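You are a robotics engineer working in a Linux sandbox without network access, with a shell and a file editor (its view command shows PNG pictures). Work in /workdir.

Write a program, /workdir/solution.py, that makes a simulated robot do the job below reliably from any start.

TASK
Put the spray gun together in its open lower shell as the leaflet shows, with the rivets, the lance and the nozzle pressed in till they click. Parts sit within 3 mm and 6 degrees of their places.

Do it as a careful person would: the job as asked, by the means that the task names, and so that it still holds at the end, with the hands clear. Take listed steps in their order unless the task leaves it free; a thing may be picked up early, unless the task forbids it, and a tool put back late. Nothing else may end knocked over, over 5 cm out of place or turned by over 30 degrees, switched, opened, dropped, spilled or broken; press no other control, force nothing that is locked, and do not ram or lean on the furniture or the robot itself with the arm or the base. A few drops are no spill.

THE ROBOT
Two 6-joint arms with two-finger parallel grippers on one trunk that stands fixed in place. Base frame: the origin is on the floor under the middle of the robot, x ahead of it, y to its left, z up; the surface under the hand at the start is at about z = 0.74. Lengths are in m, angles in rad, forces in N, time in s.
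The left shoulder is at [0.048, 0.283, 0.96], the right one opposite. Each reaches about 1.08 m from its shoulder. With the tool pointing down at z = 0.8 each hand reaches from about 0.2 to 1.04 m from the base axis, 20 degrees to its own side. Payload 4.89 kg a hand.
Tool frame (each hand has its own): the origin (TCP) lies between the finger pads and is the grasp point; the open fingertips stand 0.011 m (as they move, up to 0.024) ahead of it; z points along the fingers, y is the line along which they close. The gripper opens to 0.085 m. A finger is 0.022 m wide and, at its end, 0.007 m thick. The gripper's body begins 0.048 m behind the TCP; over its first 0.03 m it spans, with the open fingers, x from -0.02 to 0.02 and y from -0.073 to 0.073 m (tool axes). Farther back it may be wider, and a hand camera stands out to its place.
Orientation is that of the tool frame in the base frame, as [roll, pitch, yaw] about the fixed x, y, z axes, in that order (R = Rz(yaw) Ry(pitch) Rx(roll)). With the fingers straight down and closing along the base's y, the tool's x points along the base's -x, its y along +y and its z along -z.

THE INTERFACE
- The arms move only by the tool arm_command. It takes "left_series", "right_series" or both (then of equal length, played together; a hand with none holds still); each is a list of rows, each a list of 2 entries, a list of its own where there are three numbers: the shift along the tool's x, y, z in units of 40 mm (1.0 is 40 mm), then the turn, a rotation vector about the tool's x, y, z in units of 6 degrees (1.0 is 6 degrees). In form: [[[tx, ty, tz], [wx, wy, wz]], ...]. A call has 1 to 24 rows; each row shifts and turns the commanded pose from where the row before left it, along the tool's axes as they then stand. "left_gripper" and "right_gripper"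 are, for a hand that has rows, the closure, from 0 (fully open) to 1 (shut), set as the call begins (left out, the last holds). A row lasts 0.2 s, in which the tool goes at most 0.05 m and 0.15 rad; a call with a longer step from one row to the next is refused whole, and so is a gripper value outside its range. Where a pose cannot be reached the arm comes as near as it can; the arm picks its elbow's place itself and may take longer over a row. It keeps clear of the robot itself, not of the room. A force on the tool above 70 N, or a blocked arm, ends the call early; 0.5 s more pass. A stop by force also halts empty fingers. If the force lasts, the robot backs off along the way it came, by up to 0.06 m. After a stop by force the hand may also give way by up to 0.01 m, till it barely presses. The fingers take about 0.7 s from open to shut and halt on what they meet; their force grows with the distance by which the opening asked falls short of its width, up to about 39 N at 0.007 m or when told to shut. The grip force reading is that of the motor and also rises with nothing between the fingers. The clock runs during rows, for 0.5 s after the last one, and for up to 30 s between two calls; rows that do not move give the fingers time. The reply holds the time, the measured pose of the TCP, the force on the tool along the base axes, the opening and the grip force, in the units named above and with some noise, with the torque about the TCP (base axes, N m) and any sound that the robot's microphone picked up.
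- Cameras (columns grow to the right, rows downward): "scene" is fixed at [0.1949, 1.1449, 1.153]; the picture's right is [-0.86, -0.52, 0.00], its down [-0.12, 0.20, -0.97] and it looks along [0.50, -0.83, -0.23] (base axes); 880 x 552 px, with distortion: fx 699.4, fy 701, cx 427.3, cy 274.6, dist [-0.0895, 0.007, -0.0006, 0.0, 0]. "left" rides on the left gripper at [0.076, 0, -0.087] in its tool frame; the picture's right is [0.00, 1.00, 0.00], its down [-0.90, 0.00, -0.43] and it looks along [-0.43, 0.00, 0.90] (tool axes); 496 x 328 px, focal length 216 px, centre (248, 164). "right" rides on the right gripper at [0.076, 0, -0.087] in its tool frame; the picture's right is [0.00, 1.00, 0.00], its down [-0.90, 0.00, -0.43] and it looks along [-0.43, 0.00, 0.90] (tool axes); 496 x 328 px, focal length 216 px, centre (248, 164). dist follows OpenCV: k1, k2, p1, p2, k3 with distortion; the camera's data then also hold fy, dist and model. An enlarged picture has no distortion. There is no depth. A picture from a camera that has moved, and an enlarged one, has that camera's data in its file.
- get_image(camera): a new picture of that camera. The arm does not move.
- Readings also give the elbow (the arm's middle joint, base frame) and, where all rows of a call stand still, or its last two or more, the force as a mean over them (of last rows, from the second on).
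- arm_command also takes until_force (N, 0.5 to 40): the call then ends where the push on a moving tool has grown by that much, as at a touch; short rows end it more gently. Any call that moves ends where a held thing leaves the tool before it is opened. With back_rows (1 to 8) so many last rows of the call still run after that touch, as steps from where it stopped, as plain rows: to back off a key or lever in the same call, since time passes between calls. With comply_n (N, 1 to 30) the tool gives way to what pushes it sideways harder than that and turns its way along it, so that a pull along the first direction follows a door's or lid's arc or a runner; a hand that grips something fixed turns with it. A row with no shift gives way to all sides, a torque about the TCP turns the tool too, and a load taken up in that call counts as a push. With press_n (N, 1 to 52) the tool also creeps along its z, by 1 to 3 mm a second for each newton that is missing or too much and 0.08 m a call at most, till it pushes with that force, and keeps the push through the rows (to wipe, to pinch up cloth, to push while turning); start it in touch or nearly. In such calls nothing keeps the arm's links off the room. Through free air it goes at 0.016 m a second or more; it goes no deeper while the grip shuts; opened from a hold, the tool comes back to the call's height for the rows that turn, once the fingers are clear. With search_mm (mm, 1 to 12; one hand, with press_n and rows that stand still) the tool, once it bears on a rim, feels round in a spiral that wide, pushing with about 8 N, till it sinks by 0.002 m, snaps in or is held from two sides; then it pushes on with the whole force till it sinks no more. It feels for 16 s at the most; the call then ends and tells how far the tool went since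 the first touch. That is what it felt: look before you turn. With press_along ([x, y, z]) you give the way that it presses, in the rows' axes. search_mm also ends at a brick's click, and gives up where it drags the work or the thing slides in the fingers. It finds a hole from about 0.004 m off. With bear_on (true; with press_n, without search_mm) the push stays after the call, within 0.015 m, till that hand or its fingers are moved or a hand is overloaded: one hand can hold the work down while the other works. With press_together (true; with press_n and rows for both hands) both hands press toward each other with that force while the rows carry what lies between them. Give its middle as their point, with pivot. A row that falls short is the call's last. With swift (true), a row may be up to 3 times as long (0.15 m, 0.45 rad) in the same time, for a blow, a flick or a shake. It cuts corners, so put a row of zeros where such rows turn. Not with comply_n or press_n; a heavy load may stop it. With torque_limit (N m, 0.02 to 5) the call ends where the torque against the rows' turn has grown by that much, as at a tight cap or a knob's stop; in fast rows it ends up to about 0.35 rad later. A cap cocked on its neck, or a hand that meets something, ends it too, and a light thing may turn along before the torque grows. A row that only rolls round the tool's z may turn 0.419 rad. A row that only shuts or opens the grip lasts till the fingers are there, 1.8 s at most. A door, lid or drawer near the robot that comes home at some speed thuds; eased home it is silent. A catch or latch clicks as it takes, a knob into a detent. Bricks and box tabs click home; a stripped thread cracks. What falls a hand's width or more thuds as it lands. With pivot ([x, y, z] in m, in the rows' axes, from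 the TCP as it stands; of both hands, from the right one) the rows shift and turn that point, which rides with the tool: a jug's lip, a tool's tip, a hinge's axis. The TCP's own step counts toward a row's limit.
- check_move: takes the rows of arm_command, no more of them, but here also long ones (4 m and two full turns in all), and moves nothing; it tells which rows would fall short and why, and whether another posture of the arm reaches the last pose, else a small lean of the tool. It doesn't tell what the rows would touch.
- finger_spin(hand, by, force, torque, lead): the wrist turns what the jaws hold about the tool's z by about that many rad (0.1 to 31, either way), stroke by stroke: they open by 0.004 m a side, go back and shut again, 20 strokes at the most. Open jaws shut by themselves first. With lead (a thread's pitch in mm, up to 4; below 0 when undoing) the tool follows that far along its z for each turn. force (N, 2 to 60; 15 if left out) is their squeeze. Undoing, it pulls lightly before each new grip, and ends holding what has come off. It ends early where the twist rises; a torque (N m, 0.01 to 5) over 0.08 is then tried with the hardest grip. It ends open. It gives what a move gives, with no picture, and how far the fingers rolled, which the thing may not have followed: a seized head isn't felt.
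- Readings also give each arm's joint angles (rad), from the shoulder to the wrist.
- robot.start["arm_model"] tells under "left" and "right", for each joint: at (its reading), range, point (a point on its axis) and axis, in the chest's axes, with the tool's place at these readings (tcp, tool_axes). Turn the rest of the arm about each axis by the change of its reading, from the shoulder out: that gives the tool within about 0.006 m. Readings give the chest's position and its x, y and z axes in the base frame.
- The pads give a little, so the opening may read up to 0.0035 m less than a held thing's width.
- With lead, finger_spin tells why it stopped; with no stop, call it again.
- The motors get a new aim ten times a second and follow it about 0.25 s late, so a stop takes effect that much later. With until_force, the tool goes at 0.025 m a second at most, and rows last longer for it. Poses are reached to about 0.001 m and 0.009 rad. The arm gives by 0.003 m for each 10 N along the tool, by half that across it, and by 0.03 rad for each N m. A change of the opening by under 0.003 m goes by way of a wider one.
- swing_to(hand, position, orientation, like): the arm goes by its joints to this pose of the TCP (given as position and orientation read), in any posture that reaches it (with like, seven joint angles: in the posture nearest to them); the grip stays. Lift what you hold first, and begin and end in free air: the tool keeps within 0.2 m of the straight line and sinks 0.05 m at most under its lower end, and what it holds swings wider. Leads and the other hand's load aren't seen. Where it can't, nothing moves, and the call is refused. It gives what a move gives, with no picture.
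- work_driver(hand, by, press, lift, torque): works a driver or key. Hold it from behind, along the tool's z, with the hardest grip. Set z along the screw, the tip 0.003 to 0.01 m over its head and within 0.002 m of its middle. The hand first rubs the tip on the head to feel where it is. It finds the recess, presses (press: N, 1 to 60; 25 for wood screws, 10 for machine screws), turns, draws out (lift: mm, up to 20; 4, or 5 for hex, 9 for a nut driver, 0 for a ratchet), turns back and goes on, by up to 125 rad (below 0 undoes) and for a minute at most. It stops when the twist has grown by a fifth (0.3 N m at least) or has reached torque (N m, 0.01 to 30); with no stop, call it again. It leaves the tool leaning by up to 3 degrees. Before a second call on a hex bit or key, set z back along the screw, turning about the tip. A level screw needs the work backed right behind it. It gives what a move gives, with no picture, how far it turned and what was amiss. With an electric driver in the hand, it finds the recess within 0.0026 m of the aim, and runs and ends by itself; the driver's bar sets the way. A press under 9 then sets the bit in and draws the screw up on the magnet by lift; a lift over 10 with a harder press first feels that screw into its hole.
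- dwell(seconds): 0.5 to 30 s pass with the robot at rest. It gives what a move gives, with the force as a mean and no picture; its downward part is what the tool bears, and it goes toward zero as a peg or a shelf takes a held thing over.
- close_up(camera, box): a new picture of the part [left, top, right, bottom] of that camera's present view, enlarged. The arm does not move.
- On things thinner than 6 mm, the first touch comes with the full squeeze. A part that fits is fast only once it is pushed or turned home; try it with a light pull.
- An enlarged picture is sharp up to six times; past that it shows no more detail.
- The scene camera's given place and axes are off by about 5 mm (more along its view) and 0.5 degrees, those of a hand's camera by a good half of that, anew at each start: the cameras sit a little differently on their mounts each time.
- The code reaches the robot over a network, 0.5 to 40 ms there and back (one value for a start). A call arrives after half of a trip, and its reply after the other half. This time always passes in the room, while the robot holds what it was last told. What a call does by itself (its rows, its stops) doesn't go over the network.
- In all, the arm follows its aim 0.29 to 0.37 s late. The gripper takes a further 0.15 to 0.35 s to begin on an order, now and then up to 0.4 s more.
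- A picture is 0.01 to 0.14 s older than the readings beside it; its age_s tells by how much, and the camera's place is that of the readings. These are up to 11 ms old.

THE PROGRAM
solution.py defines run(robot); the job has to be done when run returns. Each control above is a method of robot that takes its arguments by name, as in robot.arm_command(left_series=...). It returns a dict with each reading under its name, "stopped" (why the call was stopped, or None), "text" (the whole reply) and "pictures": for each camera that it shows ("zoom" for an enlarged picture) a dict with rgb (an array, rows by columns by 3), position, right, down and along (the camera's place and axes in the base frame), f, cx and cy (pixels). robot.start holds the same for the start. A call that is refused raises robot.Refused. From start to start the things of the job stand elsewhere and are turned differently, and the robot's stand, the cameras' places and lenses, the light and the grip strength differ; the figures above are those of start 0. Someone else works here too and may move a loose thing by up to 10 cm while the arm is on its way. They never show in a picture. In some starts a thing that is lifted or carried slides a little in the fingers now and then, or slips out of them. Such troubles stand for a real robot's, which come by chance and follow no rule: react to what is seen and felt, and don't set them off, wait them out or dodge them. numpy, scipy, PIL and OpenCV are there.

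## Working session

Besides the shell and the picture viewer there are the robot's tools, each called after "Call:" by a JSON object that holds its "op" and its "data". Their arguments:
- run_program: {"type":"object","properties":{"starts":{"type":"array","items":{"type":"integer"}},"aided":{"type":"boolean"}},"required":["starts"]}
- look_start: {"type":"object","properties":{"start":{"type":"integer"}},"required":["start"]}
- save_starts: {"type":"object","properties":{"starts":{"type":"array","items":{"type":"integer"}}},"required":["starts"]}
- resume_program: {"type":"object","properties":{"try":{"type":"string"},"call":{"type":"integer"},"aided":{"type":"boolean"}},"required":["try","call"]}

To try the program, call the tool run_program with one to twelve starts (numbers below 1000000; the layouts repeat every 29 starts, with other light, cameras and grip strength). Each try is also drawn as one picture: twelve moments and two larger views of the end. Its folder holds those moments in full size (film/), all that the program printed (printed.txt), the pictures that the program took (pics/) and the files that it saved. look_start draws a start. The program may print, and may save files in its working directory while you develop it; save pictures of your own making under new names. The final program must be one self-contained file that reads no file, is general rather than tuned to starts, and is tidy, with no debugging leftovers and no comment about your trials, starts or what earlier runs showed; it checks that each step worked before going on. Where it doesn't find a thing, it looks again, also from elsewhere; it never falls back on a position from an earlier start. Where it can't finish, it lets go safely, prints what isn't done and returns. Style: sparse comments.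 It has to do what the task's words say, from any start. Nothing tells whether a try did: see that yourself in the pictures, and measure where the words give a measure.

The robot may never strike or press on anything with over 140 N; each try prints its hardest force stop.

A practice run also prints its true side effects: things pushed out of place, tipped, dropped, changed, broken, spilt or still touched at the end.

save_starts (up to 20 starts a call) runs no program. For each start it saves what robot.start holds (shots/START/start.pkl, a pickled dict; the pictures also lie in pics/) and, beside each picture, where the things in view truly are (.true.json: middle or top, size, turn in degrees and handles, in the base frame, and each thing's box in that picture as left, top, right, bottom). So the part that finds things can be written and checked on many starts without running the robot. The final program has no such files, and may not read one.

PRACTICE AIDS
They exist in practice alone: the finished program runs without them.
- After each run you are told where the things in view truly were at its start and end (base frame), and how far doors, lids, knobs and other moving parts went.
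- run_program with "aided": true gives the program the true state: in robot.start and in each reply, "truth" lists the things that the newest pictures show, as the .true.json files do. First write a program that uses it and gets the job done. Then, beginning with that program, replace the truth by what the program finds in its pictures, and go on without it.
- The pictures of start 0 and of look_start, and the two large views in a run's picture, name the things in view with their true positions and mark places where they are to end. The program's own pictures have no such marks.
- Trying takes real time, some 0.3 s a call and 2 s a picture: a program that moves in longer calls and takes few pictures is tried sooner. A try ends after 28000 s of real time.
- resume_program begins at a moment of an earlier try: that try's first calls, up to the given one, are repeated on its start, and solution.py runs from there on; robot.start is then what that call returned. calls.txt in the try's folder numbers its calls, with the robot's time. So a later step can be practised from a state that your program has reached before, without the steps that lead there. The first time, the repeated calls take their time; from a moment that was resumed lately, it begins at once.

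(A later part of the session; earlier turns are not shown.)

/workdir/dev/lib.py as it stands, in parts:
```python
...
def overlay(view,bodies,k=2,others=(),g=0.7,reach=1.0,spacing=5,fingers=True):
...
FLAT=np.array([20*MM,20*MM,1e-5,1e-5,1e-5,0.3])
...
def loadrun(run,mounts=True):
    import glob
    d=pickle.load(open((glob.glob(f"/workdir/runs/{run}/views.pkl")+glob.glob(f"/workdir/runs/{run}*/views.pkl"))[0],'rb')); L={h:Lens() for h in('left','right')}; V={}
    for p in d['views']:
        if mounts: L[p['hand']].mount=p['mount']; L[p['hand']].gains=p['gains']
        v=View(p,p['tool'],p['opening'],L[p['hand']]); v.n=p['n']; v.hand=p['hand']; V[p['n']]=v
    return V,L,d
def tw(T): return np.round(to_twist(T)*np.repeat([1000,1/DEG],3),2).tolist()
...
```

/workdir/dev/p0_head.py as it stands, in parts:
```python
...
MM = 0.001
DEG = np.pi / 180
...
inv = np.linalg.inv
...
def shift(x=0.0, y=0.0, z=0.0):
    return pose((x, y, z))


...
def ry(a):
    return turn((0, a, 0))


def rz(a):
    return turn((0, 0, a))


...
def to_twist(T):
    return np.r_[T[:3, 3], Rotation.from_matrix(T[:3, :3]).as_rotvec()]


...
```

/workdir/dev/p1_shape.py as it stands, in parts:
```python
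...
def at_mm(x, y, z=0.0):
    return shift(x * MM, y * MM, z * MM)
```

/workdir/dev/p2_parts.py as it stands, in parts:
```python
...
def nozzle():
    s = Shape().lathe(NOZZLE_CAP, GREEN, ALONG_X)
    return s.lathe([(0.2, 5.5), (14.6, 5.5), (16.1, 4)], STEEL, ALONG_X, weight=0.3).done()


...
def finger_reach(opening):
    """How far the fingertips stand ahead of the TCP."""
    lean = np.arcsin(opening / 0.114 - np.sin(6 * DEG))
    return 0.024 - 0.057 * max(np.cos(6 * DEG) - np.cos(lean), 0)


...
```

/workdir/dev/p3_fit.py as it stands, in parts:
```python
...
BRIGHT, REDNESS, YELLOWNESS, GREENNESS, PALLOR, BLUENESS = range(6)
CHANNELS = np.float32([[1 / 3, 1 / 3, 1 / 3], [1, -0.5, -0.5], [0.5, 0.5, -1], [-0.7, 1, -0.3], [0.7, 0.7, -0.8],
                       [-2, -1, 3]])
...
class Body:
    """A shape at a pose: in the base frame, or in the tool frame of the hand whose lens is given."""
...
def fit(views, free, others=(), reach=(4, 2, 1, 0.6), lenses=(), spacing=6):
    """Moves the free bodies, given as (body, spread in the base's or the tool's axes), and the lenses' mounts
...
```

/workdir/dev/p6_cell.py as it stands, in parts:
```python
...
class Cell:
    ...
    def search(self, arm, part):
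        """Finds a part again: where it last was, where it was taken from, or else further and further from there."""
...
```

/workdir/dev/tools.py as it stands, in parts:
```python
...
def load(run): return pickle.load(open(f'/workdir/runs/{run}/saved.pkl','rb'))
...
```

```bash
cd /workdir && sed -n 20,62p runs/026_start11/log.txt | cut -c1-300; echo ...; sed -n 145,180p runs/026_start11/log.txt | cut -c1-230
```

```text
#29 t29.1 l n6 {'left_gripper': 0.0} p[777.9, 46.7, 1008.3] F[0.3, 0.2, -0.5] M[0.03, 0.0, -0.02] w85.2 g0 
   guesses lower shell [(0.81, '[859.91 36.30 740.00 yaw -92.00 tilt 0.00 0.00]'), (0.49, '[837.91 34.30 740.00 yaw -92.00 tilt 0.00 0.00]'), (0.45, '[861.91 58.30 740.00 yaw -92.00 tilt 0.00 0.00]')]
#31 t31.7 l n7 {'left_gripper': 0.0} p[863.2, -22.9, 937.6] F[0.1, 0.1, -0.6] M[-0.02, -0.01, -0.04] w85.2 g0 
#33 t33.8 l n7 {'left_gripper': 0.0} p[866.6, 96.7, 937.7] F[0.7, -0.1, 0.4] M[-0.02, 0.0, 0.0] w85.2 g0 
   fit lower shell [0.54, 0.65] [864.32 37.66 740.00 yaw -93.45 tilt -0.00 0.00] False
   guesses lance [(0.34, '[783.68 229.69 751.44 yaw -136.00 tilt 0.00 0.00]'), (0.3, '[832.25 253.63 751.44 yaw -56.00 tilt 0.00 0.00]'), (0.3, '[816.43 244.12 751.44 yaw 16.00 tilt 0.00 0.00]')]
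   fit lance [0.12] [782.19 229.33 751.44 yaw -134.63 tilt 0.00 -0.00] False
   fit lance [0.07, 0.29] [815.34 248.77 751.44 yaw 20.17 tilt 0.00 0.00] False
#38 t37.0 l n6 {'left_gripper': 0.0} p[865.7, 97.3, 1010.5] F[-0.4, -0.2, -0.5] M[0.01, 0.0, 0.0] w85.2 g0 
   guesses lance [(0.42, '[829.92 358.44 751.44 yaw 100.00 tilt 0.00 0.00]'), (0.33, '[1070.44 -353.91 751.44 yaw 12.00 tilt 0.00 0.00]'), (0.33, '[1073.57 -352.12 751.44 yaw -164.00 tilt 0.00 0.00]')]
#40 t40.7 l n10 {'left_gripper': 0.0} p[869.8, 298.9, 900.4] F[0.0, 0.6, -0.5] M[-0.02, 0.01, -0.01] w85.2 g0 
#42 t42.8 l n7 {'left_gripper': 0.0} p[868.3, 420.0, 903.2] F[-0.9, -0.8, 0.8] M[0.01, 0.0, -0.01] w85.2 g0 
   fit lance [0.14, 0.27, 0.07, 0.07] [834.18 360.31 751.44 yaw 96.78 tilt -0.00 -0.00] False
#44 t46.2 l n23 {'left_gripper': 0.0} p[940.6, -30.7, 898.7] F[-0.3, 0.4, 0.6] M[0.0, -0.01, 0.0] w85.2 g0 left hand out of reach, approached as far as the arm can: row 11 (row 11: joint 3 at its end (1 is at the shoulder); short by 0.035 m and 0.017 rad)|
   MISHAP the left hand did not arrive
   CHECKPOINT m44 44
#45 t48.9 l n10 {'left_gripper': 0.0} p[762.4, 52.8, 1053.3] F[-0.4, -0.7, -0.4] M[0.04, 0.02, -0.01] w85.2 g0 
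   guesses lower shell [(0.82, '[859.91 36.30 740.00 yaw -92.00 tilt 0.00 0.00]'), (0.48, '[837.91 34.30 740.00 yaw -92.00 tilt 0.00 0.00]'), (0.45, '[861.91 58.30 740.00 yaw -92.00 tilt 0.00 0.00]')]
   fit lower shell [0.49] [866.56 34.44 740.00 yaw -93.05 tilt 0.00 0.00] [3.08, 2.43, -0.0, -0.0, -0.0, 0.4]
   fit lower shell [0.16] [841.47 33.50 740.00 yaw -90.34 tilt 0.00 0.00] [5.53, -22.55, -0.0, -0.0, -0.0, 3.11]
   fit lower shell [0.24] [866.42 54.06 740.00 yaw -93.36 tilt -0.00 0.00] [-16.5, 1.11, -0.0, -0.0, -0.0, 0.09]
#51 t52.3 l n9 {'left_gripper': 0.0} p[868.6, -21.2, 929.9] F[-0.9, -0.2, -0.9] M[0.04, 0.01, 0.02] w85.2 g0 
#53 t54.4 l n7 {'left_gripper': 0.0} p[871.1, 102.3, 929.2] F[0.7, -0.1, -0.1] M[0.0, -0.01, 0.01] w85.2 g0 
   MISHAP the left hand did not arrive
   CHECKPOINT m53 53
#54 t56.7 l n8 {'left_gripper': 0.0} p[762.9, 51.1, 1056.9] F[-0.7, 0.4, 0.2] M[-0.02, -0.02, 0.0] w85.2 g0 
   guesses lower shell [(0.82, '[859.91 36.30 740.00 yaw -92.00 tilt 0.00 0.00]'), (0.48, '[837.91 34.30 740.00 yaw -92.00 tilt 0.00 0.00]'), (0.45, '[861.91 58.30 740.00 yaw -92.00 tilt 0.00 0.00]')]
   fit lower shell [0.51] [866.37 34.33 740.00 yaw -93.03 tilt 0.00 0.00] [3.2, 2.25, -0.0, -0.0, -0.0, 0.42]
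   guesses lance [(0.83, '[691.98 55.55 751.44 yaw -92.00 tilt 0.00 0.00]'), (0.59, '[692.02 52.45 751.44 yaw 88.00 tilt 0.00 0.00]'), (0.41, '[689.98 33.55 751.44 yaw -92.00 tilt 0.00 0.00]')]
   fit lance [0.9, 0.66] [691.82 54.97 751.44 yaw -90.82 tilt -0.00 0.00] False
#60 t61.1 l n8 {} p[860.5, 34.5, 924.3] F[0.1, -0.3, 0.3] M[0.0, 0.01, -0.03] w85.2 g0 
#63 t64.0 l n11 {} p[817.2, 66.4, 914.1] F[-0.5, -0.3, -0.1] M[-0.01, 0.0, -0.01] w85.2 g0 
#66 t66.3 l n8 {} p[874.4, 36.0, 923.3] F[0.9, 0.1, -0.5] M[-0.01, -0.01, 0.0] w85.2 g0 
#69 t69.6 l n13 {} p[865.6, 46.6, 923.0] F[0.1, -0.1, 0.2] M[0.0, -0.01, 0.01] w85.2 g0 
   calibrate left [0.93 0.92 0.9  0.94] [864.75 39.35 739.98 yaw -92.80 tilt -0.00 0.00] [-0.16, -0.37, 2.83, 0.08, 0.47, -0.09]
#72 t74.1 l n15 {} p[741.4, 272.7, 1054.4] F[0.5, 0.3, 0.2] M[0.0, 0.0, 0.03] w85.2 g0 
   guesses valve pipe [(0.61, '[839.27 299.61 751.25 yaw -80.00 tilt 0.00 0.00]'), (0.47, '[814.73 444.39 751.25 yaw 100.00 tilt 0.00 0.00]'), (0.46, '[856.19 284.79 751.25 yaw 176.00 tilt 0.00 0.00]')]
   fit valve pipe [0.7] [839.01 299.37 751.25 yaw -81.80 tilt -0.00 -0.00] False
   guesses trigger [(0.84, '[634.01 235.44 740.00 yaw 110.96 tilt 0.00 0.00]'), (0.84, '[718.98 282.43 740.00 yaw -66.58 tilt 0.00 0.00]'), (0.65, '[740.98 294.43 740.00 yaw -66.58 tilt 0.00 0.00]')]
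   fit trigger [0.59, 0.9] [720.63 280.29 740.00 yaw -68.84 tilt 0.00 0.00] False
   guesses trigger lock [(0.8, '[771.97 353.04 740.00 yaw 121.62 tilt 0.00 0.00]'), (0.8, '[784.89 328.33 740.00 yaw -63.24 tilt 0.00 0.00]'), (0.46, '[795.95 333.69 740.00 yaw -24.32 tilt 0.00 0.00]'), (0.74, '[763.97 350.71 746.69 yaw 118.54 tilt 0.00 57.30]'), (0.74, '[796.65 332.55 746.69 yaw -5
   fit trigger lock [0.48, 0.92, 0.42, 0.38, 0.15, 0.92] [786.62 327.47 740.00 yaw -59.64 tilt -0.00 0.00] False
   CHECKPOINT s1 78
...
   in trigger lock 0.3 [0.15, -0.81, 0.34, 0.31, -0.19, 0.34]
#171 t207.9 l n7 {'left_gripper': 0.8} p[791.9, -16.9, 780.3] F[1.9, 0.2, 2.7] M[-0.04, 0.01, 0.03] w17.0 g0 
#172 t209.4 l n4 {} p[791.4, -16.9, 804.5] F[0.0, -0.1, -0.1] M[-0.01, -0.02, 0.01] w17.2 g0 
#173 t211.4 l n7 {'left_gripper': 0.0} p[790.4, -16.4, 852.7] F[-0.3, -0.5, -0.4] M[0.02, 0.01, -0.01] w85.1 g0 
   seated trigger lock [0.96 0.84] [0.72, -0.08, 0.0, 0.0, -0.01, 1.13]
   CHECKPOINT s3 175
   choose trigger [0. 0. 0. 0.]
#176 t214.8 l n12 {'left_gripper': 0.0} p[679.7, 258.2, 859.1] F[0.0, -0.1, -0.8] M[0.04, -0.01, -0.01] w85.1 g0 
   fit trigger [0.94, 0.95] [720.64 280.82 740.00 yaw -68.93 tilt 0.00 0.00] [-0.49, 0.2, 0.0, -0.0, -0.0, -0.08]
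#179 t216.8 l n6 {'left_gripper': 0.69} p[681.5, 258.7, 805.3] F[-0.2, -0.1, 0.3] M[0.0, 0.02, -0.01] w26.6 g0 
#180 t218.3 l n4 {} p[679.6, 260.2, 805.3] F[0.1, -0.3, 0.2] M[-0.04, -0.01, 0.0] w26.6 g0 
#181 t220.7 l n9 {'until_force': 5} p[678.7, 261.5, 774.2] F[0.5, -0.6, 0.2] M[-0.02, -0.03, 0.01] w26.6 g0 
#182 t223.4 l n7 {'left_gripper': 1.0} p[678.7, 261.5, 774.2] F[-0.2, 0.4, 0.4] M[0.0, -0.02, -0.04] w0.0 g21 
#183 t225.8 l n7 {'left_gripper': 0.69} p[678.7, 261.5, 774.2] F[0.1, 0.0, 0.3] M[0.03, -0.02, 0.0] w27.0 g0 
#184 t226.9 l n2 {} p[678.7, 260.6, 836.3] F[0.6, 0.6, 0.1] M[-0.01, 0.0, 0.01] w27.0 g0 
   MISHAP the trigger was not gripped
   CHECKPOINT m184 184
#185 t228.4 l n4 {} p[679.9, 259.8, 876.5] F[-0.2, 0.1, 0.2] M[0.02, 0.02, 0.04] w27.0 g0 
#186 t230.6 l n8 {'left_gripper': 0.0} p[719.3, 196.8, 874.6] F[-0.3, 1.0, -0.6] M[-0.03, 0.0, 0.02] w85.0 g0 
#188 t232.7 l n7 {'left_gripper': 0.0} p[720.7, 316.7, 871.1] F[-0.2, -0.2, 0.0] M[0.0, 0.0, 0.02] w85.0 g0 
   fit trigger [0.0, 0.0, -0.05, -0.05, 0.0, 0.0, -0.05, -0.05] [720.63 280.83 740.00 yaw -68.93 tilt 0.00 0.00] [-0.02, -0.01, 0.0, -0.0, -0.0, 0.0]
#190 t235.6 l n8 {'left_gripper': 0.0} p[694.8, 257.9, 1010.9] F[0.9, -0.5, 0.5] M[0.0, -0.01, 0.0] w85.0 g0 
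   guesses trigger [(0.85, '[774.92 266.64 740.00 yaw -71.51 tilt 0.00 0.00]'), (0.81, '[690.01 225.44 740.00 yaw 110.96 tilt 0.00 0.00]'), (0.65, '[796.92 276.64 740.00 yaw -71.51 tilt 0.00 0.00]')]
#192 t238.3 l n8 {'left_gripper': 0.0} p[773.2, 182.4, 873.4] F[-0.3, 0.8, -0.6] M[0.01, 0.0, 0.01] w85.0 g0 
#194 t240.4 l n7 {'left_gripper': 0.0} p[773.6, 304.3, 873.6] F[0.3, 0.6, -0.2] M[0.05, -0.01, 0.02] w85.0 g0 
   fit trigger [0.94, 0.94, 0.89, 0.89, 0.54, 0.6, 0.35, 0.35] [775.08 267.63 740.00 yaw -70.96 tilt 0.00 -0.00] [31.88, 46.05, -0.0, -0.0, 0.0, -2.03]
   choose trigger [0. 0. 0. 0.]
#196 t243.7 l n8 {'left_gripper': 0.0} p[733.6, 247.6, 859.3] F[0.1, 0.6, 0.7] M[-0.02, -0.01, -0.01] w85.0 g0 
   fit trigger [0.94, 0.96] [775.08 267.71 740.00 yaw -70.98 tilt 0.00 -0.00] [-0.08, 0.03, 0.0, -0.0, -0.0, -0.02]
#199 t245.8 l n6 {'left_gripper': 0.69} p[733.6, 247.1, 804.8] F[0.4, 0.8, 0.4] M[0.0, 0.01, 0.02] w26.8 g0 
#200 t247.2 l n4 {} p[734.2, 248.1, 805.8] F[-0.2, 0.0, 0.3] M[0.03, 0.06, 0.02] w26.8 g0 
#201 t249.7 l n9 {'until_force': 5} p[734.6, 249.1, 775.1] F[0.9, -0.5, 0.2] M[0.02, -0.01, 0.01] w26.8 g0 
#202 t252.2 l n7 {'left_gripper': 1.0} p[734.5, 249.1, 775.2] F[-0.3, -0.3, 0.5] M[-0.02, 0.06, -0.02] w11.4 g26 
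   off [0.64, -0.32, 0.2, -0.38, 0.11, -0.04]
   carry trigger [27, 27, 25, 23, 21, 20, 18, 16, 14, 12, 11, 12, 12, 12, 11, 10, 11, 11, 11]
#203 t254.1 l n6 {'until_force': 15} p[734.5, 250.0, 801.9] F[-0.3, -0.1, 0.3] M[0.0, 0.01, 0.01] w10.7 g26 
```

```bash
cd /workdir && cat dev/lib.py | head -60; cat sh.py; cat rs.py; python3 - <<'E'
import pickle
d=pickle.load(open('runs/026_start11/views.pkl','rb'))
for n,t in d['texts']:
    if n in (44,): print(t)
E
grep -n "^44\b\|^ *44" runs/026_start11/calls.txt | cut -c1-300; sed -n 440,470p runs/026_start0/log.txt | cut -c1-200
```

```text
import sys, pickle
sys.path.insert(0,'/workdir/dev')
import tools as tl
for f in ('p0_head','p1_shape','p2_parts','p3_fit','p4_find'):
    exec(compile(open(f'/workdir/dev/{f}.py').read(), f, 'exec'))
def views6(d,names,lenses):
    out=[]
    for n in names:
        p=d[n]; out.append(View(p, tl.camT(p)@inv(CAMERA), 0.085, lenses[p['hand']])); out[-1].name=n
    return out
def lenses0():
    L={h:Lens() for h in ('left','right')}
    for h in L: L[h].mount=CAMERA@tl.M0[h]
    return L
def overlay(view,bodies,k=2,others=(),g=0.7,reach=1.0,spacing=5,fingers=True):
    im=cv2.resize(tl.gam(view.rgb,g),None,fx=k,fy=k,interpolation=cv2.INTER_CUBIC)
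    sc=Scenery(view,list(bodies)+list(others)+([Body(finger_shape(view.opening),np.eye(4),view.lens)] if fingers else []))
    for b in bodies:
        m=Matches(view,b,sc,reach*MM,spacing)
        if not m.count: continue
        px=view.pixels(apply(b.seen_from(view),m.points)); e=m.errors()[0]
        for p,t,ee,tr in zip(px,m.target,e,m.trust):
            ok=abs(ee)<0.2*MM+0.7*m.pixel and tr>0.2
            cv2.circle(im,tuple(np.int32(((p+.5)*k-.5)*16)),18,(0,255,0) if ok else (255,0,255),-1,cv2.LINE_AA,4)
    return im
FLAT=np.array([20*MM,20*MM,1e-5,1e-5,1e-5,0.3])
FREE=np.array([20*MM]*3+[0.3]*3)
def fmt(T):
    return '%8.2f %8.2f %8.2f  yaw %7.2f tilt %.2f %.2f'%(*(T[:3,3]*1000),heading(T)/DEG,*(T[2,:2]/DEG))
def loadrun(run,mounts=True):
    import glob
    d=pickle.load(open((glob.glob(f"/workdir/runs/{run}/views.pkl")+glob.glob(f"/workdir/runs/{run}*/views.pkl"))[0],'rb')); L={h:Lens() for h in('left','right')}; V={}
    for p in d['views']:
        if mounts: L[p['hand']].mount=p['mount']; L[p['hand']].gains=p['gains']
        v=View(p,p['tool'],p['opening'],L[p['hand']]); v.n=p['n']; v.hand=p['hand']; V[p['n']]=v
    return V,L,d
def tw(T): return np.round(to_twist(T)*np.repeat([1000,1/DEG],3),2).tolist()
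LEVEL=np.array([20*MM,20*MM,3*MM,0.001,0.001,0.3])
import json,glob
def truth(s):
    out={}
    for f in sorted(glob.glob(f'/workdir/shots/{s}/pics/*.true.json')):
        d=json.load(open(f))
        for t in (d if isinstance(d,list) else d.get('things',d)):
            if t['name']=='push rivet': out.setdefault('rivets',set()).add(tuple(t['centre']))
            else: out[t['name']]=t
    return out
PIPE_OFF=inv(shift(.789,.301,.751)@rz(130*DEG))@shift(.8886,.2882,.751)@rz(-64.93*DEG)
def poses(t):
    P=lambda n,z:shift(*t[n]['centre'][:2],z)@rz(t[n]['yaw']*DEG)
    o={}
    for k,n,z,off in (('lower','lower gun shell',.74,np.eye(4)),('top','top gun shell',.74,np.eye(4)),('pipe','gun valve pipe',.751,PIPE_OFF),('trigger','gun trigger',.74,at_mm(-4.8,49.2)),('lock','trigger lock',.74,at_mm(15.3,0)),('lance','short lance',.7515,rz(-105.7*DEG))):
        if n in t: o[k]=P(n,z)@off
    return o
#!/usr/bin/env python3
# sh.py RUN from to [cols] [scale] : sheet of the program's pictures
import sys
exec(open('/workdir/dev/lib.py').read())
V,L,d=loadrun(sys.argv[1])
if ',' in sys.argv[2]: ns=[int(x) for x in sys.argv[2].split(',') if x]; rest=sys.argv[3:]
else: ns=[n for n in sorted(V) if int(sys.argv[2])<=n<=int(sys.argv[3])]; rest=sys.argv[4:]
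cols=int(rest[0]) if rest else 4; k=float(rest[1]) if len(rest)>1 else 0.8
print(ns); tl.sheet([V[n].rgb for n in ns],cols,'s1.png',0.7,k,ns)
#!/usr/bin/env python3
# rs.py RUN CHECKPOINT first [last] : writes dev/e_res.py that resumes from a checkpoint
import sys, pickle, glob, base64
run, name, *steps = sys.argv[1:]
d = pickle.load(open(glob.glob(f'/workdir/runs/{run}*/views.pkl')[0], 'rb'))
st = d['states'][name]
import numpy as np
def plain(x):
    if isinstance(x, np.ndarray): return 'np.array(%r, %r)' % (x.tolist(), str(x.dtype))
    if isinstance(x, dict): return '{' + ', '.join('%r: %s' % (k, plain(v)) for k, v in x.items()) + '}'
    if isinstance(x, (tuple, list)): return '[' + ', '.join(plain(v) for v in x) + ']'
    if isinstance(x, np.generic): return repr(x.item())
    return repr(x)
open('/workdir/dev/e_res.py', 'w').write(f'''

def run(robot):
    dev_run(robot, {plain(st)}, {", ".join((steps + ["99"])[:2])}, {name.startswith("m")})
''')
import os; os.system('/workdir/mk.sh x_dev.py e_res.py')
print('resume', glob.glob(f'/workdir/runs/{run}*')[0].split('/')[-1], st['n'])
t: 46.2
left_position: [0.9406, -0.0307, 0.8987]
left_orientation: [3.138, 0.38, 3.14]
left_ft_force: [-0.3, 0.4, 0.6]
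left_moment: [0.0, -0.01, 0.0]
left_grip_width: 0.0852
left_gripper_force: 0.0
left_joint angles: [0.372, 1.389, 0.0, 0.047, 1.794, 1.709, 0.346]
left_elbow: [0.4484, 0.2648, 1.0371]
left hand out of reach, approached as far as the arm can: row 11 (row 11: joint 3 at its end (1 is at the shoulder); short by 0.035 m and 0.017 rad)
right_position: [0.5811, -0.3609, 0.9838]
right_orientation: [-3.138, -0.002, 3.14]
right_ft_force: [0.0, 0.8, 0.3]
right_moment: [-0.04, -0.02, 0.0]
right_grip_width: 0.0852
right_gripper_force: 0.0
right_joint angles: [-0.143, 0.113, 0.0, 1.868, 1.979, 1.574, -0.141]
right_elbow: [0.1073, -0.4174, 1.3814]
left joints allow a turn about the tool's z of: [3.316, -2.618]
chest position: [0.0001, -0.0002, 0.9598]
chest axes: [[1.0, -0.0002, 0.0], [0.0002, 1.0, 0.0], [0.0, 0.0, 1.0]]
44:44 46.2 s arm_command
440:440 612.0 s arm_command
441:441 613.5 s arm_command
442:442 615.0 s arm_command
443:443 617.8 s arm_command
444:444 620.2 s arm_command
445:445 621.7 s arm_command
446:446 623.8 s arm_command
447:447 623.8 s close_up
448:448 623.8 s close_up
449:449 625.7 s arm_command
   carry nozzle [28, 28]
#454 t723.8 r n6 {'until_force': 15} p[691.5, -298.6, 801.6] F[0.0, -0.5, -0.5] M[0.0, -0.03, -0.02] w22.1 g39 
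#455 t725.9 r n7 {} p[690.6, -297.1, 774.1] F[0.0, 0.1, 0.1] M[-0.01, 0.0, 0.01] w22.1 g39 
   sight nozzle [0.6  0.77] in hand [0.07, 0.03, -0.15, -0.03, 0.2, 0.0] host [-0.21, 0.23, 0.0, -0.0, -0.0, -0.01]
#459 t727.6 r n4 {} p[692.1, -295.9, 773.0] F[-0.1, -0.5, -0.3] M[-0.02, -0.03, 0.03] w22.1 g39 
#460 t730.3 r n10 {'until_force': 6} p[691.8, -274.3, 773.2] F[-1.2, -5.0, 0.0] M[-0.09, 0.01, 0.03] w22.1 g39 
   in nozzle -1.4 [1.36, -0.02, -0.18, 0.04, 0.22, 0.1]
#461 t731.6 r n3 {'until_force': 20} p[691.1, -273.5, 773.2] F[-0.9, -4.5, 0.6] M[-0.1, 0.0, 0.03] w22.1 g39 
#462 t732.9 r n3 {'until_force': 20} p[690.7, -271.2, 773.5] F[-1.7, -8.7, -0.3] M[-0.15, 0.0, 0.03] w22.1 g39 
#463 t734.4 r n4 {'until_force': 20} p[690.9, -267.0, 773.8] F[-0.5, -12.1, -0.3] M[-0.21, 0.05, -0.06] w22.1 g38 heard: snap|
#464 t736.4 r n7 {} p[690.7, -276.0, 773.7] F[-0.2, 1.6, -0.5] M[0.08, 0.01, -0.03] w22.1 g39 
#465 t737.6 r n13 {'until_force': 4} p[690.3, -277.1, 773.6] F[0.8, 0.2, -0.5] M[0.04, -0.01, -0.04] w22.1 g38 stopped in row 3 (right hand): |
   pulled True 1 [-1.29, 1.61, 0.31, 0.27, -0.24, 0.33]
#466 t740.1 r n7 {'right_gripper': 0.65} p[690.3, -277.0, 773.6] F[0.6, -0.3, -0.1] M[-0.01, 0.01, -0.01] w29.7 g0 
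#467 t741.6 r n4 {} p[690.7, -277.3, 798.2] F[0.1, -0.6, -0.2] M[0.03, -0.01, 0.01] w29.7 g0 
#468 t743.7 r n7 {'right_gripper': 0.0} p[691.5, -276.6, 848.6] F[0.6, -0.6, 0.5] M[-0.01, 0.01, -0.01] w85.1 g0 
   fit nozzle [0.88, 0.88] [690.69 -266.19 755.55 yaw 90.65 tilt 0.50 0.33] [-0.05, -0.58, 0.0, 0.0, 0.0, 0.1]
   seat [-315.22 65.96 15.32 yaw 0.13 tilt 0.50 0.33]
   CHECKPOINT s12 469
#470 t746.3 l n7 {'left_gripper': 0.29} p[690.2, 25.8, 770.8] F[-0.6, 0.4, 0.1] M[0.0, 0.01, 0.01] w60.3 g0 
#471 t747.8 l n4 {} p[690.2, 32.9, 794.2] F[-0.2, 0.3, -0.4] M[0.0, 0.01, 0.05] w60.3 g0 
#472 t749.8 l n7 {'left_gripper': 0.0} p[689.9, 45.2, 843.8] F[0.6, 0.0, -0.3] M[-0.01, 0.01, -0.04] w85.3 g0 
#473 t753.7 r n16 {} p[580.4, -358.6, 979.3] F[-0.4, -0.4, -0.1] M[-0.03, -0.01, 0.0] w85.1 g0 
#474 t758.0 l n18 {'left_gripper': 0.0} p[780.6, 62.2, 863.5] F[-0.2, -1.2, 1.2] M[-0.03, 0.01, 0.02] w85.3 g0 
   fit gun [0.81, 0.81] [753.36 47.57 740.22 yaw 89.80 tilt -0.00 0.00] [-2.04, 0.46, 0.0, -0.0, -0.0, -0.72]
   fit trigger [0.89, 0.89] [704.50 52.09 745.74 yaw 86.37 tilt -0.01 0.01] [0.34, 1.3, 0.0, 0.01, -0.0, -4.17]
   trigger [4.34 48.87 5.51 yaw -3.43 tilt -0.01 0.01]
#481 t760.4 l n6 {'left_gripper': 0.62} p[780.8, 58.5, 810.0] F[-0.2, 0.0, -0.1] M[-0.01, 0.03, -0.03] w31.9 g0 
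#482 t762.9 l n9 {'until_force': 5} p[782.1, 58.1, 779.9] F[0.0, 0.0, 0.0] M[-0.03, 0.05, 0.04] w31.9 g0 
#483 t764.4 l n4 {} p[781.2, 61.1, 779.1] F[0.5, 0.1, 0.4] M[0.0, -0.02, 0.01] w31.9 g0 
#484 t765.9 l n4 {} p[780.4, 62.4, 778.4] F[0.1, -0.4, 0.0] M[0.02, 0.0, -0.01] w31.9 g0 
```

```bash
cd /workdir && python3 sh.py 026_start0 401,402,403,451,452,453 3 1.0
```

```text
[401, 402, 403, 451, 452, 453]
```

View /workdir/pics/s1.png

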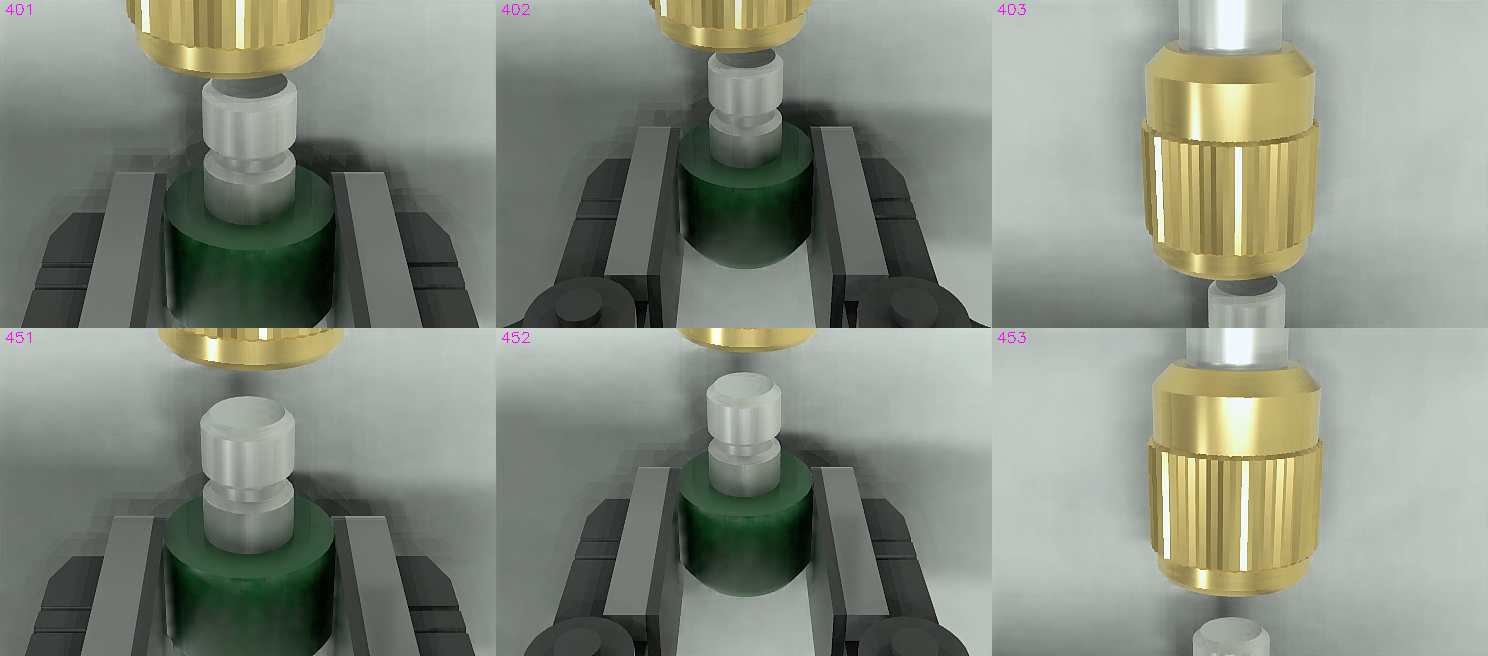

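```bash
cd /workdir && for r in 026_start5 026_start11 026_start18; do echo $r; grep -A8 "in nozzle\|in lance" runs/$r/log.txt | grep -v "^--" | cut -c1-170 | grep "in nozzle\|in lance\|until_force.: 20\|pulled"; grep "sight nozzle\|off " runs/$r/log.txt | tail -4; done
```

```text
026_start5
   in lance -2.0 [2.04, -0.54, -0.03, -0.22, 0.07, 0.1]
#414 t635.8 r n3 {'until_force': 20} p[683.8, -135.1, 774.1] F[-1.5, -3.7, -1.2] M[0.0, 0.02, 0.02] w26.4 g23 
#415 t637.1 r n3 {'until_force': 20} p[684.2, -132.5, 773.7] F[-0.4, -8.4, -0.7] M[0.05, -0.01, -0.03] w26.4 g23 heard: snap|
   pulled True 1 [-2.29, 0.46, 0.02, -0.1, 0.19, -0.02]
   in nozzle -0.2 [0.21, 0.03, -0.04, 0.06, 0.02, 0.07]
#442 t683.5 r n3 {'until_force': 20} p[683.8, -271.1, 774.1] F[-1.7, -7.5, 0.4] M[-0.2, -0.01, 0.01] w21.7 g23 
#443 t684.8 r n3 {'until_force': 20} p[683.3, -267.0, 774.1] F[-0.5, -8.0, 0.6] M[-0.11, 0.0, 0.03] w21.7 g22 heard: snap|
   pulled True 1 [-1.74, -0.07, 0.28, 0.06, -0.15, 0.07]
   off [0.03, -0.16, 0.8, 0.21, 0.0, -0.24]
   off [-0.08, -0.22, 0.28, 0.32, -0.11, -0.11]
   sight nozzle [0.41 0.81] in hand [-0.01, 0.09, -0.2, -0.08, 0.17, 0.1] host [0.32, -0.28, 0.0, 0.0, 0.0, -0.02]
   sight nozzle [0.45 0.81] in hand [0.12, 0.1, -0.79, -0.09, 0.83, 0.1] host [0.33, -0.28, 0.0, 0.0, 0.0, -0.04]
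026_start11
   in lance -1.7 [1.75, 0.83, -0.11, 0.15, -0.29, -0.14]
#512 t732.4 r n3 {'until_force': 20} p[688.5, -137.9, 772.9] F[-0.3, -2.3, -0.1] M[0.02, -0.02, -0.01] w26.5 g26 
#513 t733.6 r n3 {'until_force': 20} p[688.5, -135.4, 773.0] F[-0.6, -8.1, 0.8] M[0.06, -0.07, -0.19] w26.5 g25 heard: snap|
   pulled True 1 [-1.69, 0.26, -0.49, -0.08, 0.17, 0.31]
   in nozzle 0.1 [-0.11, 1.08, -0.15, 0.1, 0.24, -0.09]
#537 t774.5 r n4 {'until_force': 20} p[688.3, -274.1, 772.3] F[-0.6, -8.9, -0.3] M[-0.13, 0.01, 0.05] w21.5 g26 
#538 t775.7 r n3 {'until_force': 20} p[688.8, -270.4, 771.8] F[-1.0, -9.3, -1.0] M[-0.16, 0.01, -0.02] w21.5 g26 heard: snap|
   pulled True 1 [-1.29, 0.05, -1.48, -0.02, -0.17, -0.03]
   off [0.5, -0.67, 0.01, -0.13, 0.13, 0.29]
   off [0.07, -0.19, 0.61, 0.21, -0.34, 0.13]
   off [0.05, 0.92, -0.6, 0.09, -0.0, 0.1]
   sight nozzle [0.51 0.82] in hand [0.03, 0.1, -0.13, -0.09, 0.06, 0.1] host [0.51, -0.12, 0.0, 0.0, -0.0, -0.04]
026_start18
   in lance -1.3 [1.29, 0.76, 0.24, 0.15, -0.21, 0.18]
#360 t567.8 r n3 {'until_force': 20} p[686.0, -136.0, 773.4] F[-0.4, -2.1, -1.8] M[-0.03, 0.0, -0.06] w26.4 g27 
#361 t569.0 r n3 {'until_force': 20} p[686.2, -133.4, 773.9] F[0.5, -4.6, -2.1] M[0.07, -0.05, -0.17] w26.4 g26 heard: snap|
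   pulled True 1 [-1.51, 1.76, 0.71, 0.15, 0.14, -0.22]
   in nozzle -0.3 [0.26, -0.21, -0.24, -0.1, -0.08, -0.13]
#385 t610.5 r n3 {'until_force': 20} p[685.1, -272.8, 775.7] F[-0.9, -8.1, -1.1] M[-0.16, 0.04, 0.05] w21.5 g27 
#386 t611.8 r n3 {'until_force': 20} p[685.3, -268.8, 775.8] F[-0.8, -8.2, -0.9] M[-0.15, -0.03, 0.04] w21.5 g27 
#387 t613.3 r n4 {'until_force': 20} p[685.4, -266.1, 775.8] F[-1.0, -15.8, -1.0] M[-0.2, 0.07, -0.1] w21.5 g27 heard: snap|
   pulled True 1 [-1.86, -0.37, 0.2, -0.21, -0.31, -0.13]
   off [-0.62, -1.42, 0.57, 0.21, -0.17, 0.03]
   off [-0.62, 0.27, 1.76, 0.09, 0.0, -0.18]
   sight nozzle [0.44 0.78] in hand [0.19, -0.06, -0.23, 0.06, 0.25, -0.05] host [0.45, 0.28, -0.0, 0.0, -0.0, -0.13]
   sight nozzle [0.43 0.77] in hand [0.42, -0.06, -0.81, 0.06, 0.49, -0.04] host [0.45, 0.31, -0.0, 0.0, -0.0, -0.23]
```

```bash
cd /workdir && cat > /tmp/a1.py <<'E'
exec(open('/workdir/dev/lib.py').read())
V,L,d=loadrun('026_start0')
out=[]
for ns in ((401,402),(451,452)):
    vs=[V[n] for n in ns]
    for v in vs:
        p=[p for p in d['views'] if p['n']==v.n][0]
    hold=(at_mm(-10.5,0,0)@rz(np.pi)@ry(np.pi)@at_mm(0,0,6)@shift(z=-finger_reach(0.0219)))
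    b=Body(nozzle(),inv(hold),vs[0].lens)
    print(fit(vs,[(b,np.array([3*MM,1*MM,3*MM,.01,.05,.01]))],[],(4,2,1,.6,.6)),tw(b.T@hold))
    out+=[overlay(v,[b],1.5,reach=0.6) for v in vs]
cv2.imwrite('pics/s1.png',np.vstack([np.hstack(out[:2]),np.hstack(out[2:])])[...,::-1])
E
python3 /tmp/a1.py
```

```text
[np.float64(0.33436532507739963)] [-0.57, 0.14, -1.41, -0.01, -0.05, 0.0]
[np.float64(0.5857142857142859)] [0.37, -0.01, 0.02, 0.0, 0.23, -0.05]
```

View /workdir/pics/s1.png

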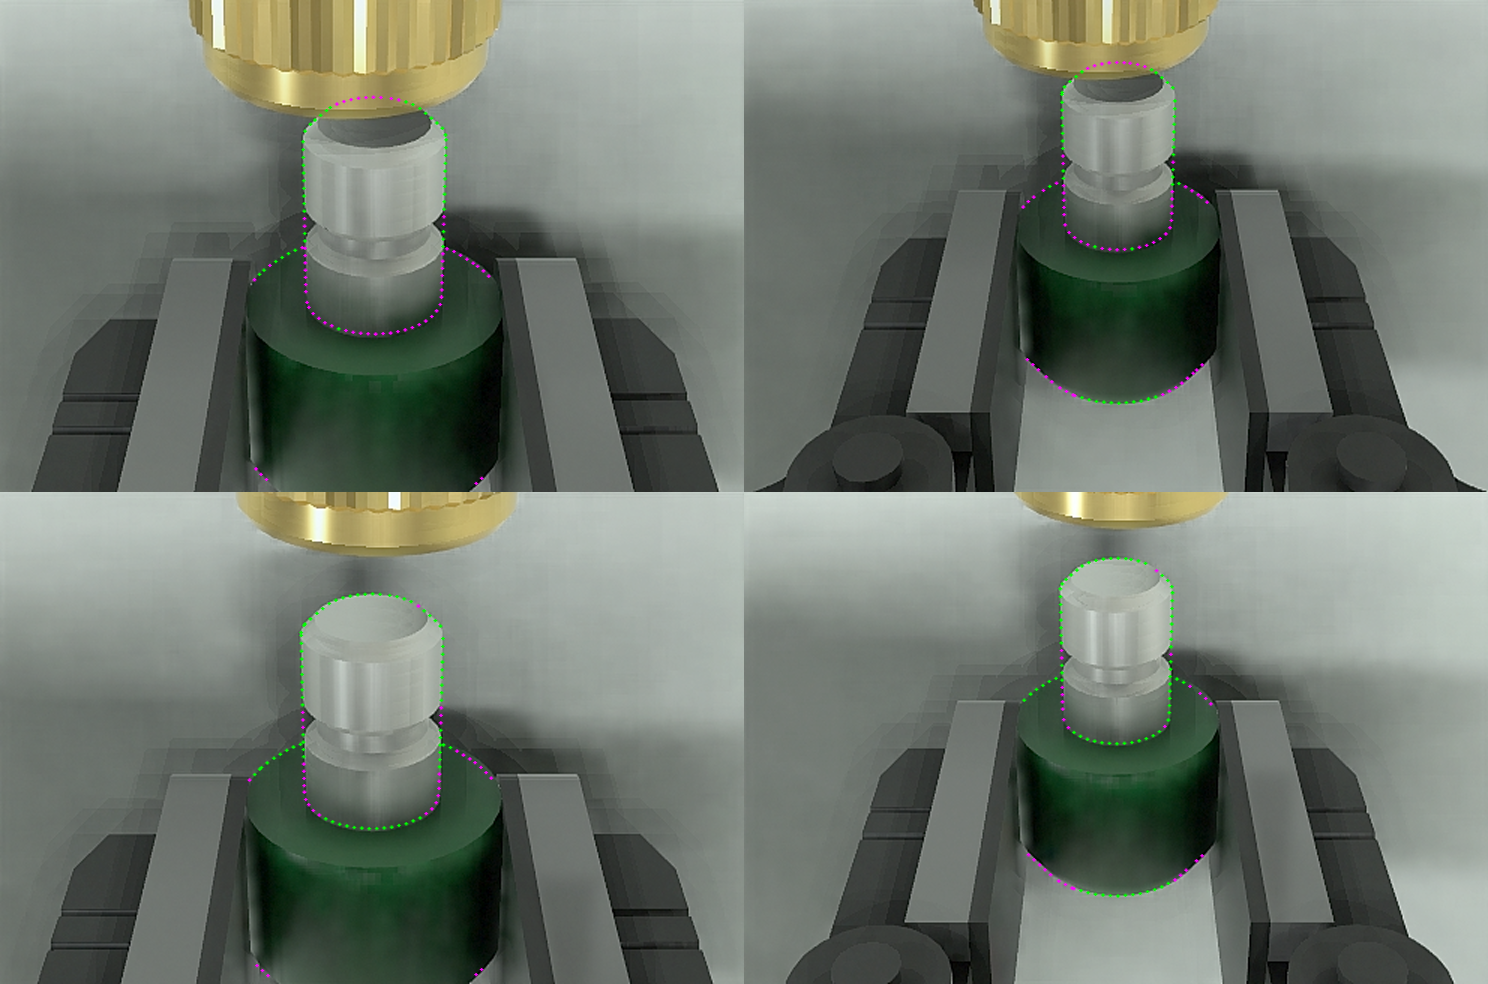

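```bash
cd /workdir && cat > /tmp/a2.py <<'E'
exec(open('/workdir/dev/lib.py').read())
import re
hold=(at_mm(-10.5,0,0)@rz(np.pi)@ry(np.pi)@at_mm(0,0,6)@shift(z=-finger_reach(0.0219)))
for run in ('026_start0','026_start5','026_start11','026_start18'):
    V,L,d=loadrun(run)
    log=open(f'runs/{run}/log.txt').read().split('\n')
    n=0; cases=[]
    for l in log:
        if l.startswith('#'): n=int(l.split()[0][1:])
        elif l.startswith('   sight nozzle') and ('h',n) not in cases: cases.append(('h',n))
        elif l.startswith('   fit nozzle'):
            m=re.search(r'\] \[([-\d.]+) ([-\d.]+) ([-\d.]+) yaw ([-\d.]+)',l); cases.append(('t',n,[float(x) for x in m.groups()]))
    for c in cases:
        res=[]
        for ch in ([-0.7,1,-0.3],[-1,1,-0.4],[-1.4,1.5,-0.7],[-1,0.8,-0.5]):
            CHANNELS[GREENNESS]=ch
            if c[0]=='h':
                vs=[V[c[1]+1],V[c[1]+2]]; T0=inv(hold)
                b=Body(nozzle(),T0,vs[0].lens); s=fit(vs,[(b,np.array([1.5*MM,.3*MM,1.5*MM,.01,.05,.01]))],[],(4,2,1,.6,.6))
            else:
                vs=[V[c[1]+1]]; T0=at_mm(*c[2][:3])@rz(c[2][3]*DEG)
                b=Body(nozzle(),T0); s=fit(vs,[(b,FLAT)],[],(4,2,1,.6,.6))
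            res.append('%.2f %s'%(s[0],np.round(to_twist(b.T@inv(T0) if c[0]=='h' else inv(T0)@b.T)[:3]*1000,1)))
        print(run,c[:2],' | '.join(res))
E
python3 /tmp/a2.py
```

```text
026_start0 ('t', 393) 0.87 [ 0.  0. -0.] | 0.88 [-0. -0.  0.] | 0.91 [-0. -0.  0.] | 0.88 [-0. -0.  0.]
026_start0 ('h', 400) 0.30 [-0.8  0.1 -0.7] | 0.69 [-0.7  0.1 -1.2] | 0.72 [-0.8  0.1 -1.2] | 0.72 [-0.8  0.1 -1.2]
026_start0 ('t', 425) 0.87 [ 0.   0.9 -0. ] | 0.85 [-0.   0.9 -0. ] | 0.85 [-0.   0.9 -0. ] | 0.85 [-0.   0.8 -0. ]
026_start0 ('t', 442) 0.88 [-0. -0. -0.] | 0.88 [-0. -0. -0.] | 0.90 [-0. -0. -0.] | 0.88 [-0. -0. -0.]
026_start0 ('h', 450) 0.58 [ 0.3 -0.   0.1] | 0.83 [0.3 0.  0. ] | 0.88 [ 0.2  0.1 -0. ] | 0.82 [0.2 0.  0. ]
026_start0 ('h', 455) 0.58 [0.3 0.  0.1] | 0.84 [0.3 0.  0. ] | 0.89 [0.2 0.1 0. ] | 0.81 [0.3 0.  0. ]
026_start0 ('t', 468) 0.73 [ 0.  -0.1 -0. ] | 0.71 [ 0.  -0.1 -0. ] | 0.71 [ 0.  -0.1 -0. ] | 0.66 [ 0.1 -0.2 -0. ]
026_start5 ('t', 424) 0.78 [-0.  0. -0.] | 0.86 [-0.1 -0.  -0. ] | 0.87 [-0.1 -0.  -0. ] | 0.85 [-0.1 -0.  -0. ]
026_start5 ('h', 431) 0.37 [-0.   0.1 -0.2] | 0.87 [ 0.   0.1 -0.4] | 0.90 [ 0.   0.1 -0.4] | 0.89 [ 0.   0.1 -0.4]
026_start5 ('t', 448) 0.66 [ 0.  -0.1 -0. ] | 0.66 [ 0.  -0.3 -0. ] | 0.67 [ 0.  -0.3 -0. ] | 0.63 [ 0.  -0.3 -0. ]
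026_start11 ('t', 522) 0.88 [-0.  0. -0.] | 0.88 [-0.  0. -0.] | 0.90 [-0.  0. -0.] | 0.86 [-0.1  0.  -0. ]
026_start11 ('h', 530) 0.42 [-0.3  0.1 -0.2] | 0.77 [-0.3  0.1 -0.7] | 0.82 [-0.3  0.1 -0.9] | 0.78 [-0.3  0.1 -0.7]
026_start11 ('t', 543) 0.69 [-0.   0.2  0. ] | 0.71 [ 0.   0.2 -0. ] | 0.70 [ 0.   0.2 -0. ] | 0.71 [ 0.   0.2 -0. ]
026_start18 ('t', 370) 0.82 [-0. -0. -0.] | 0.88 [-0. -0. -0.] | 0.89 [-0.1 -0.  -0. ] | 0.85 [-0.1 -0.  -0. ]
026_start18 ('h', 378) 0.40 [ 0.2 -0.1  0.4] | 0.73 [ 0.1 -0.1  0.6] | 0.79 [ 0.1 -0.1  0.6] | 0.75 [ 0.1 -0.1  0.6]
026_start18 ('t', 392) 0.68 [ 0.   0.2 -0. ] | 0.65 [ 0.   0.2 -0. ] | 0.66 [ 0.   0.2 -0. ] | 0.63 [ 0.1  0.1 -0. ]
```

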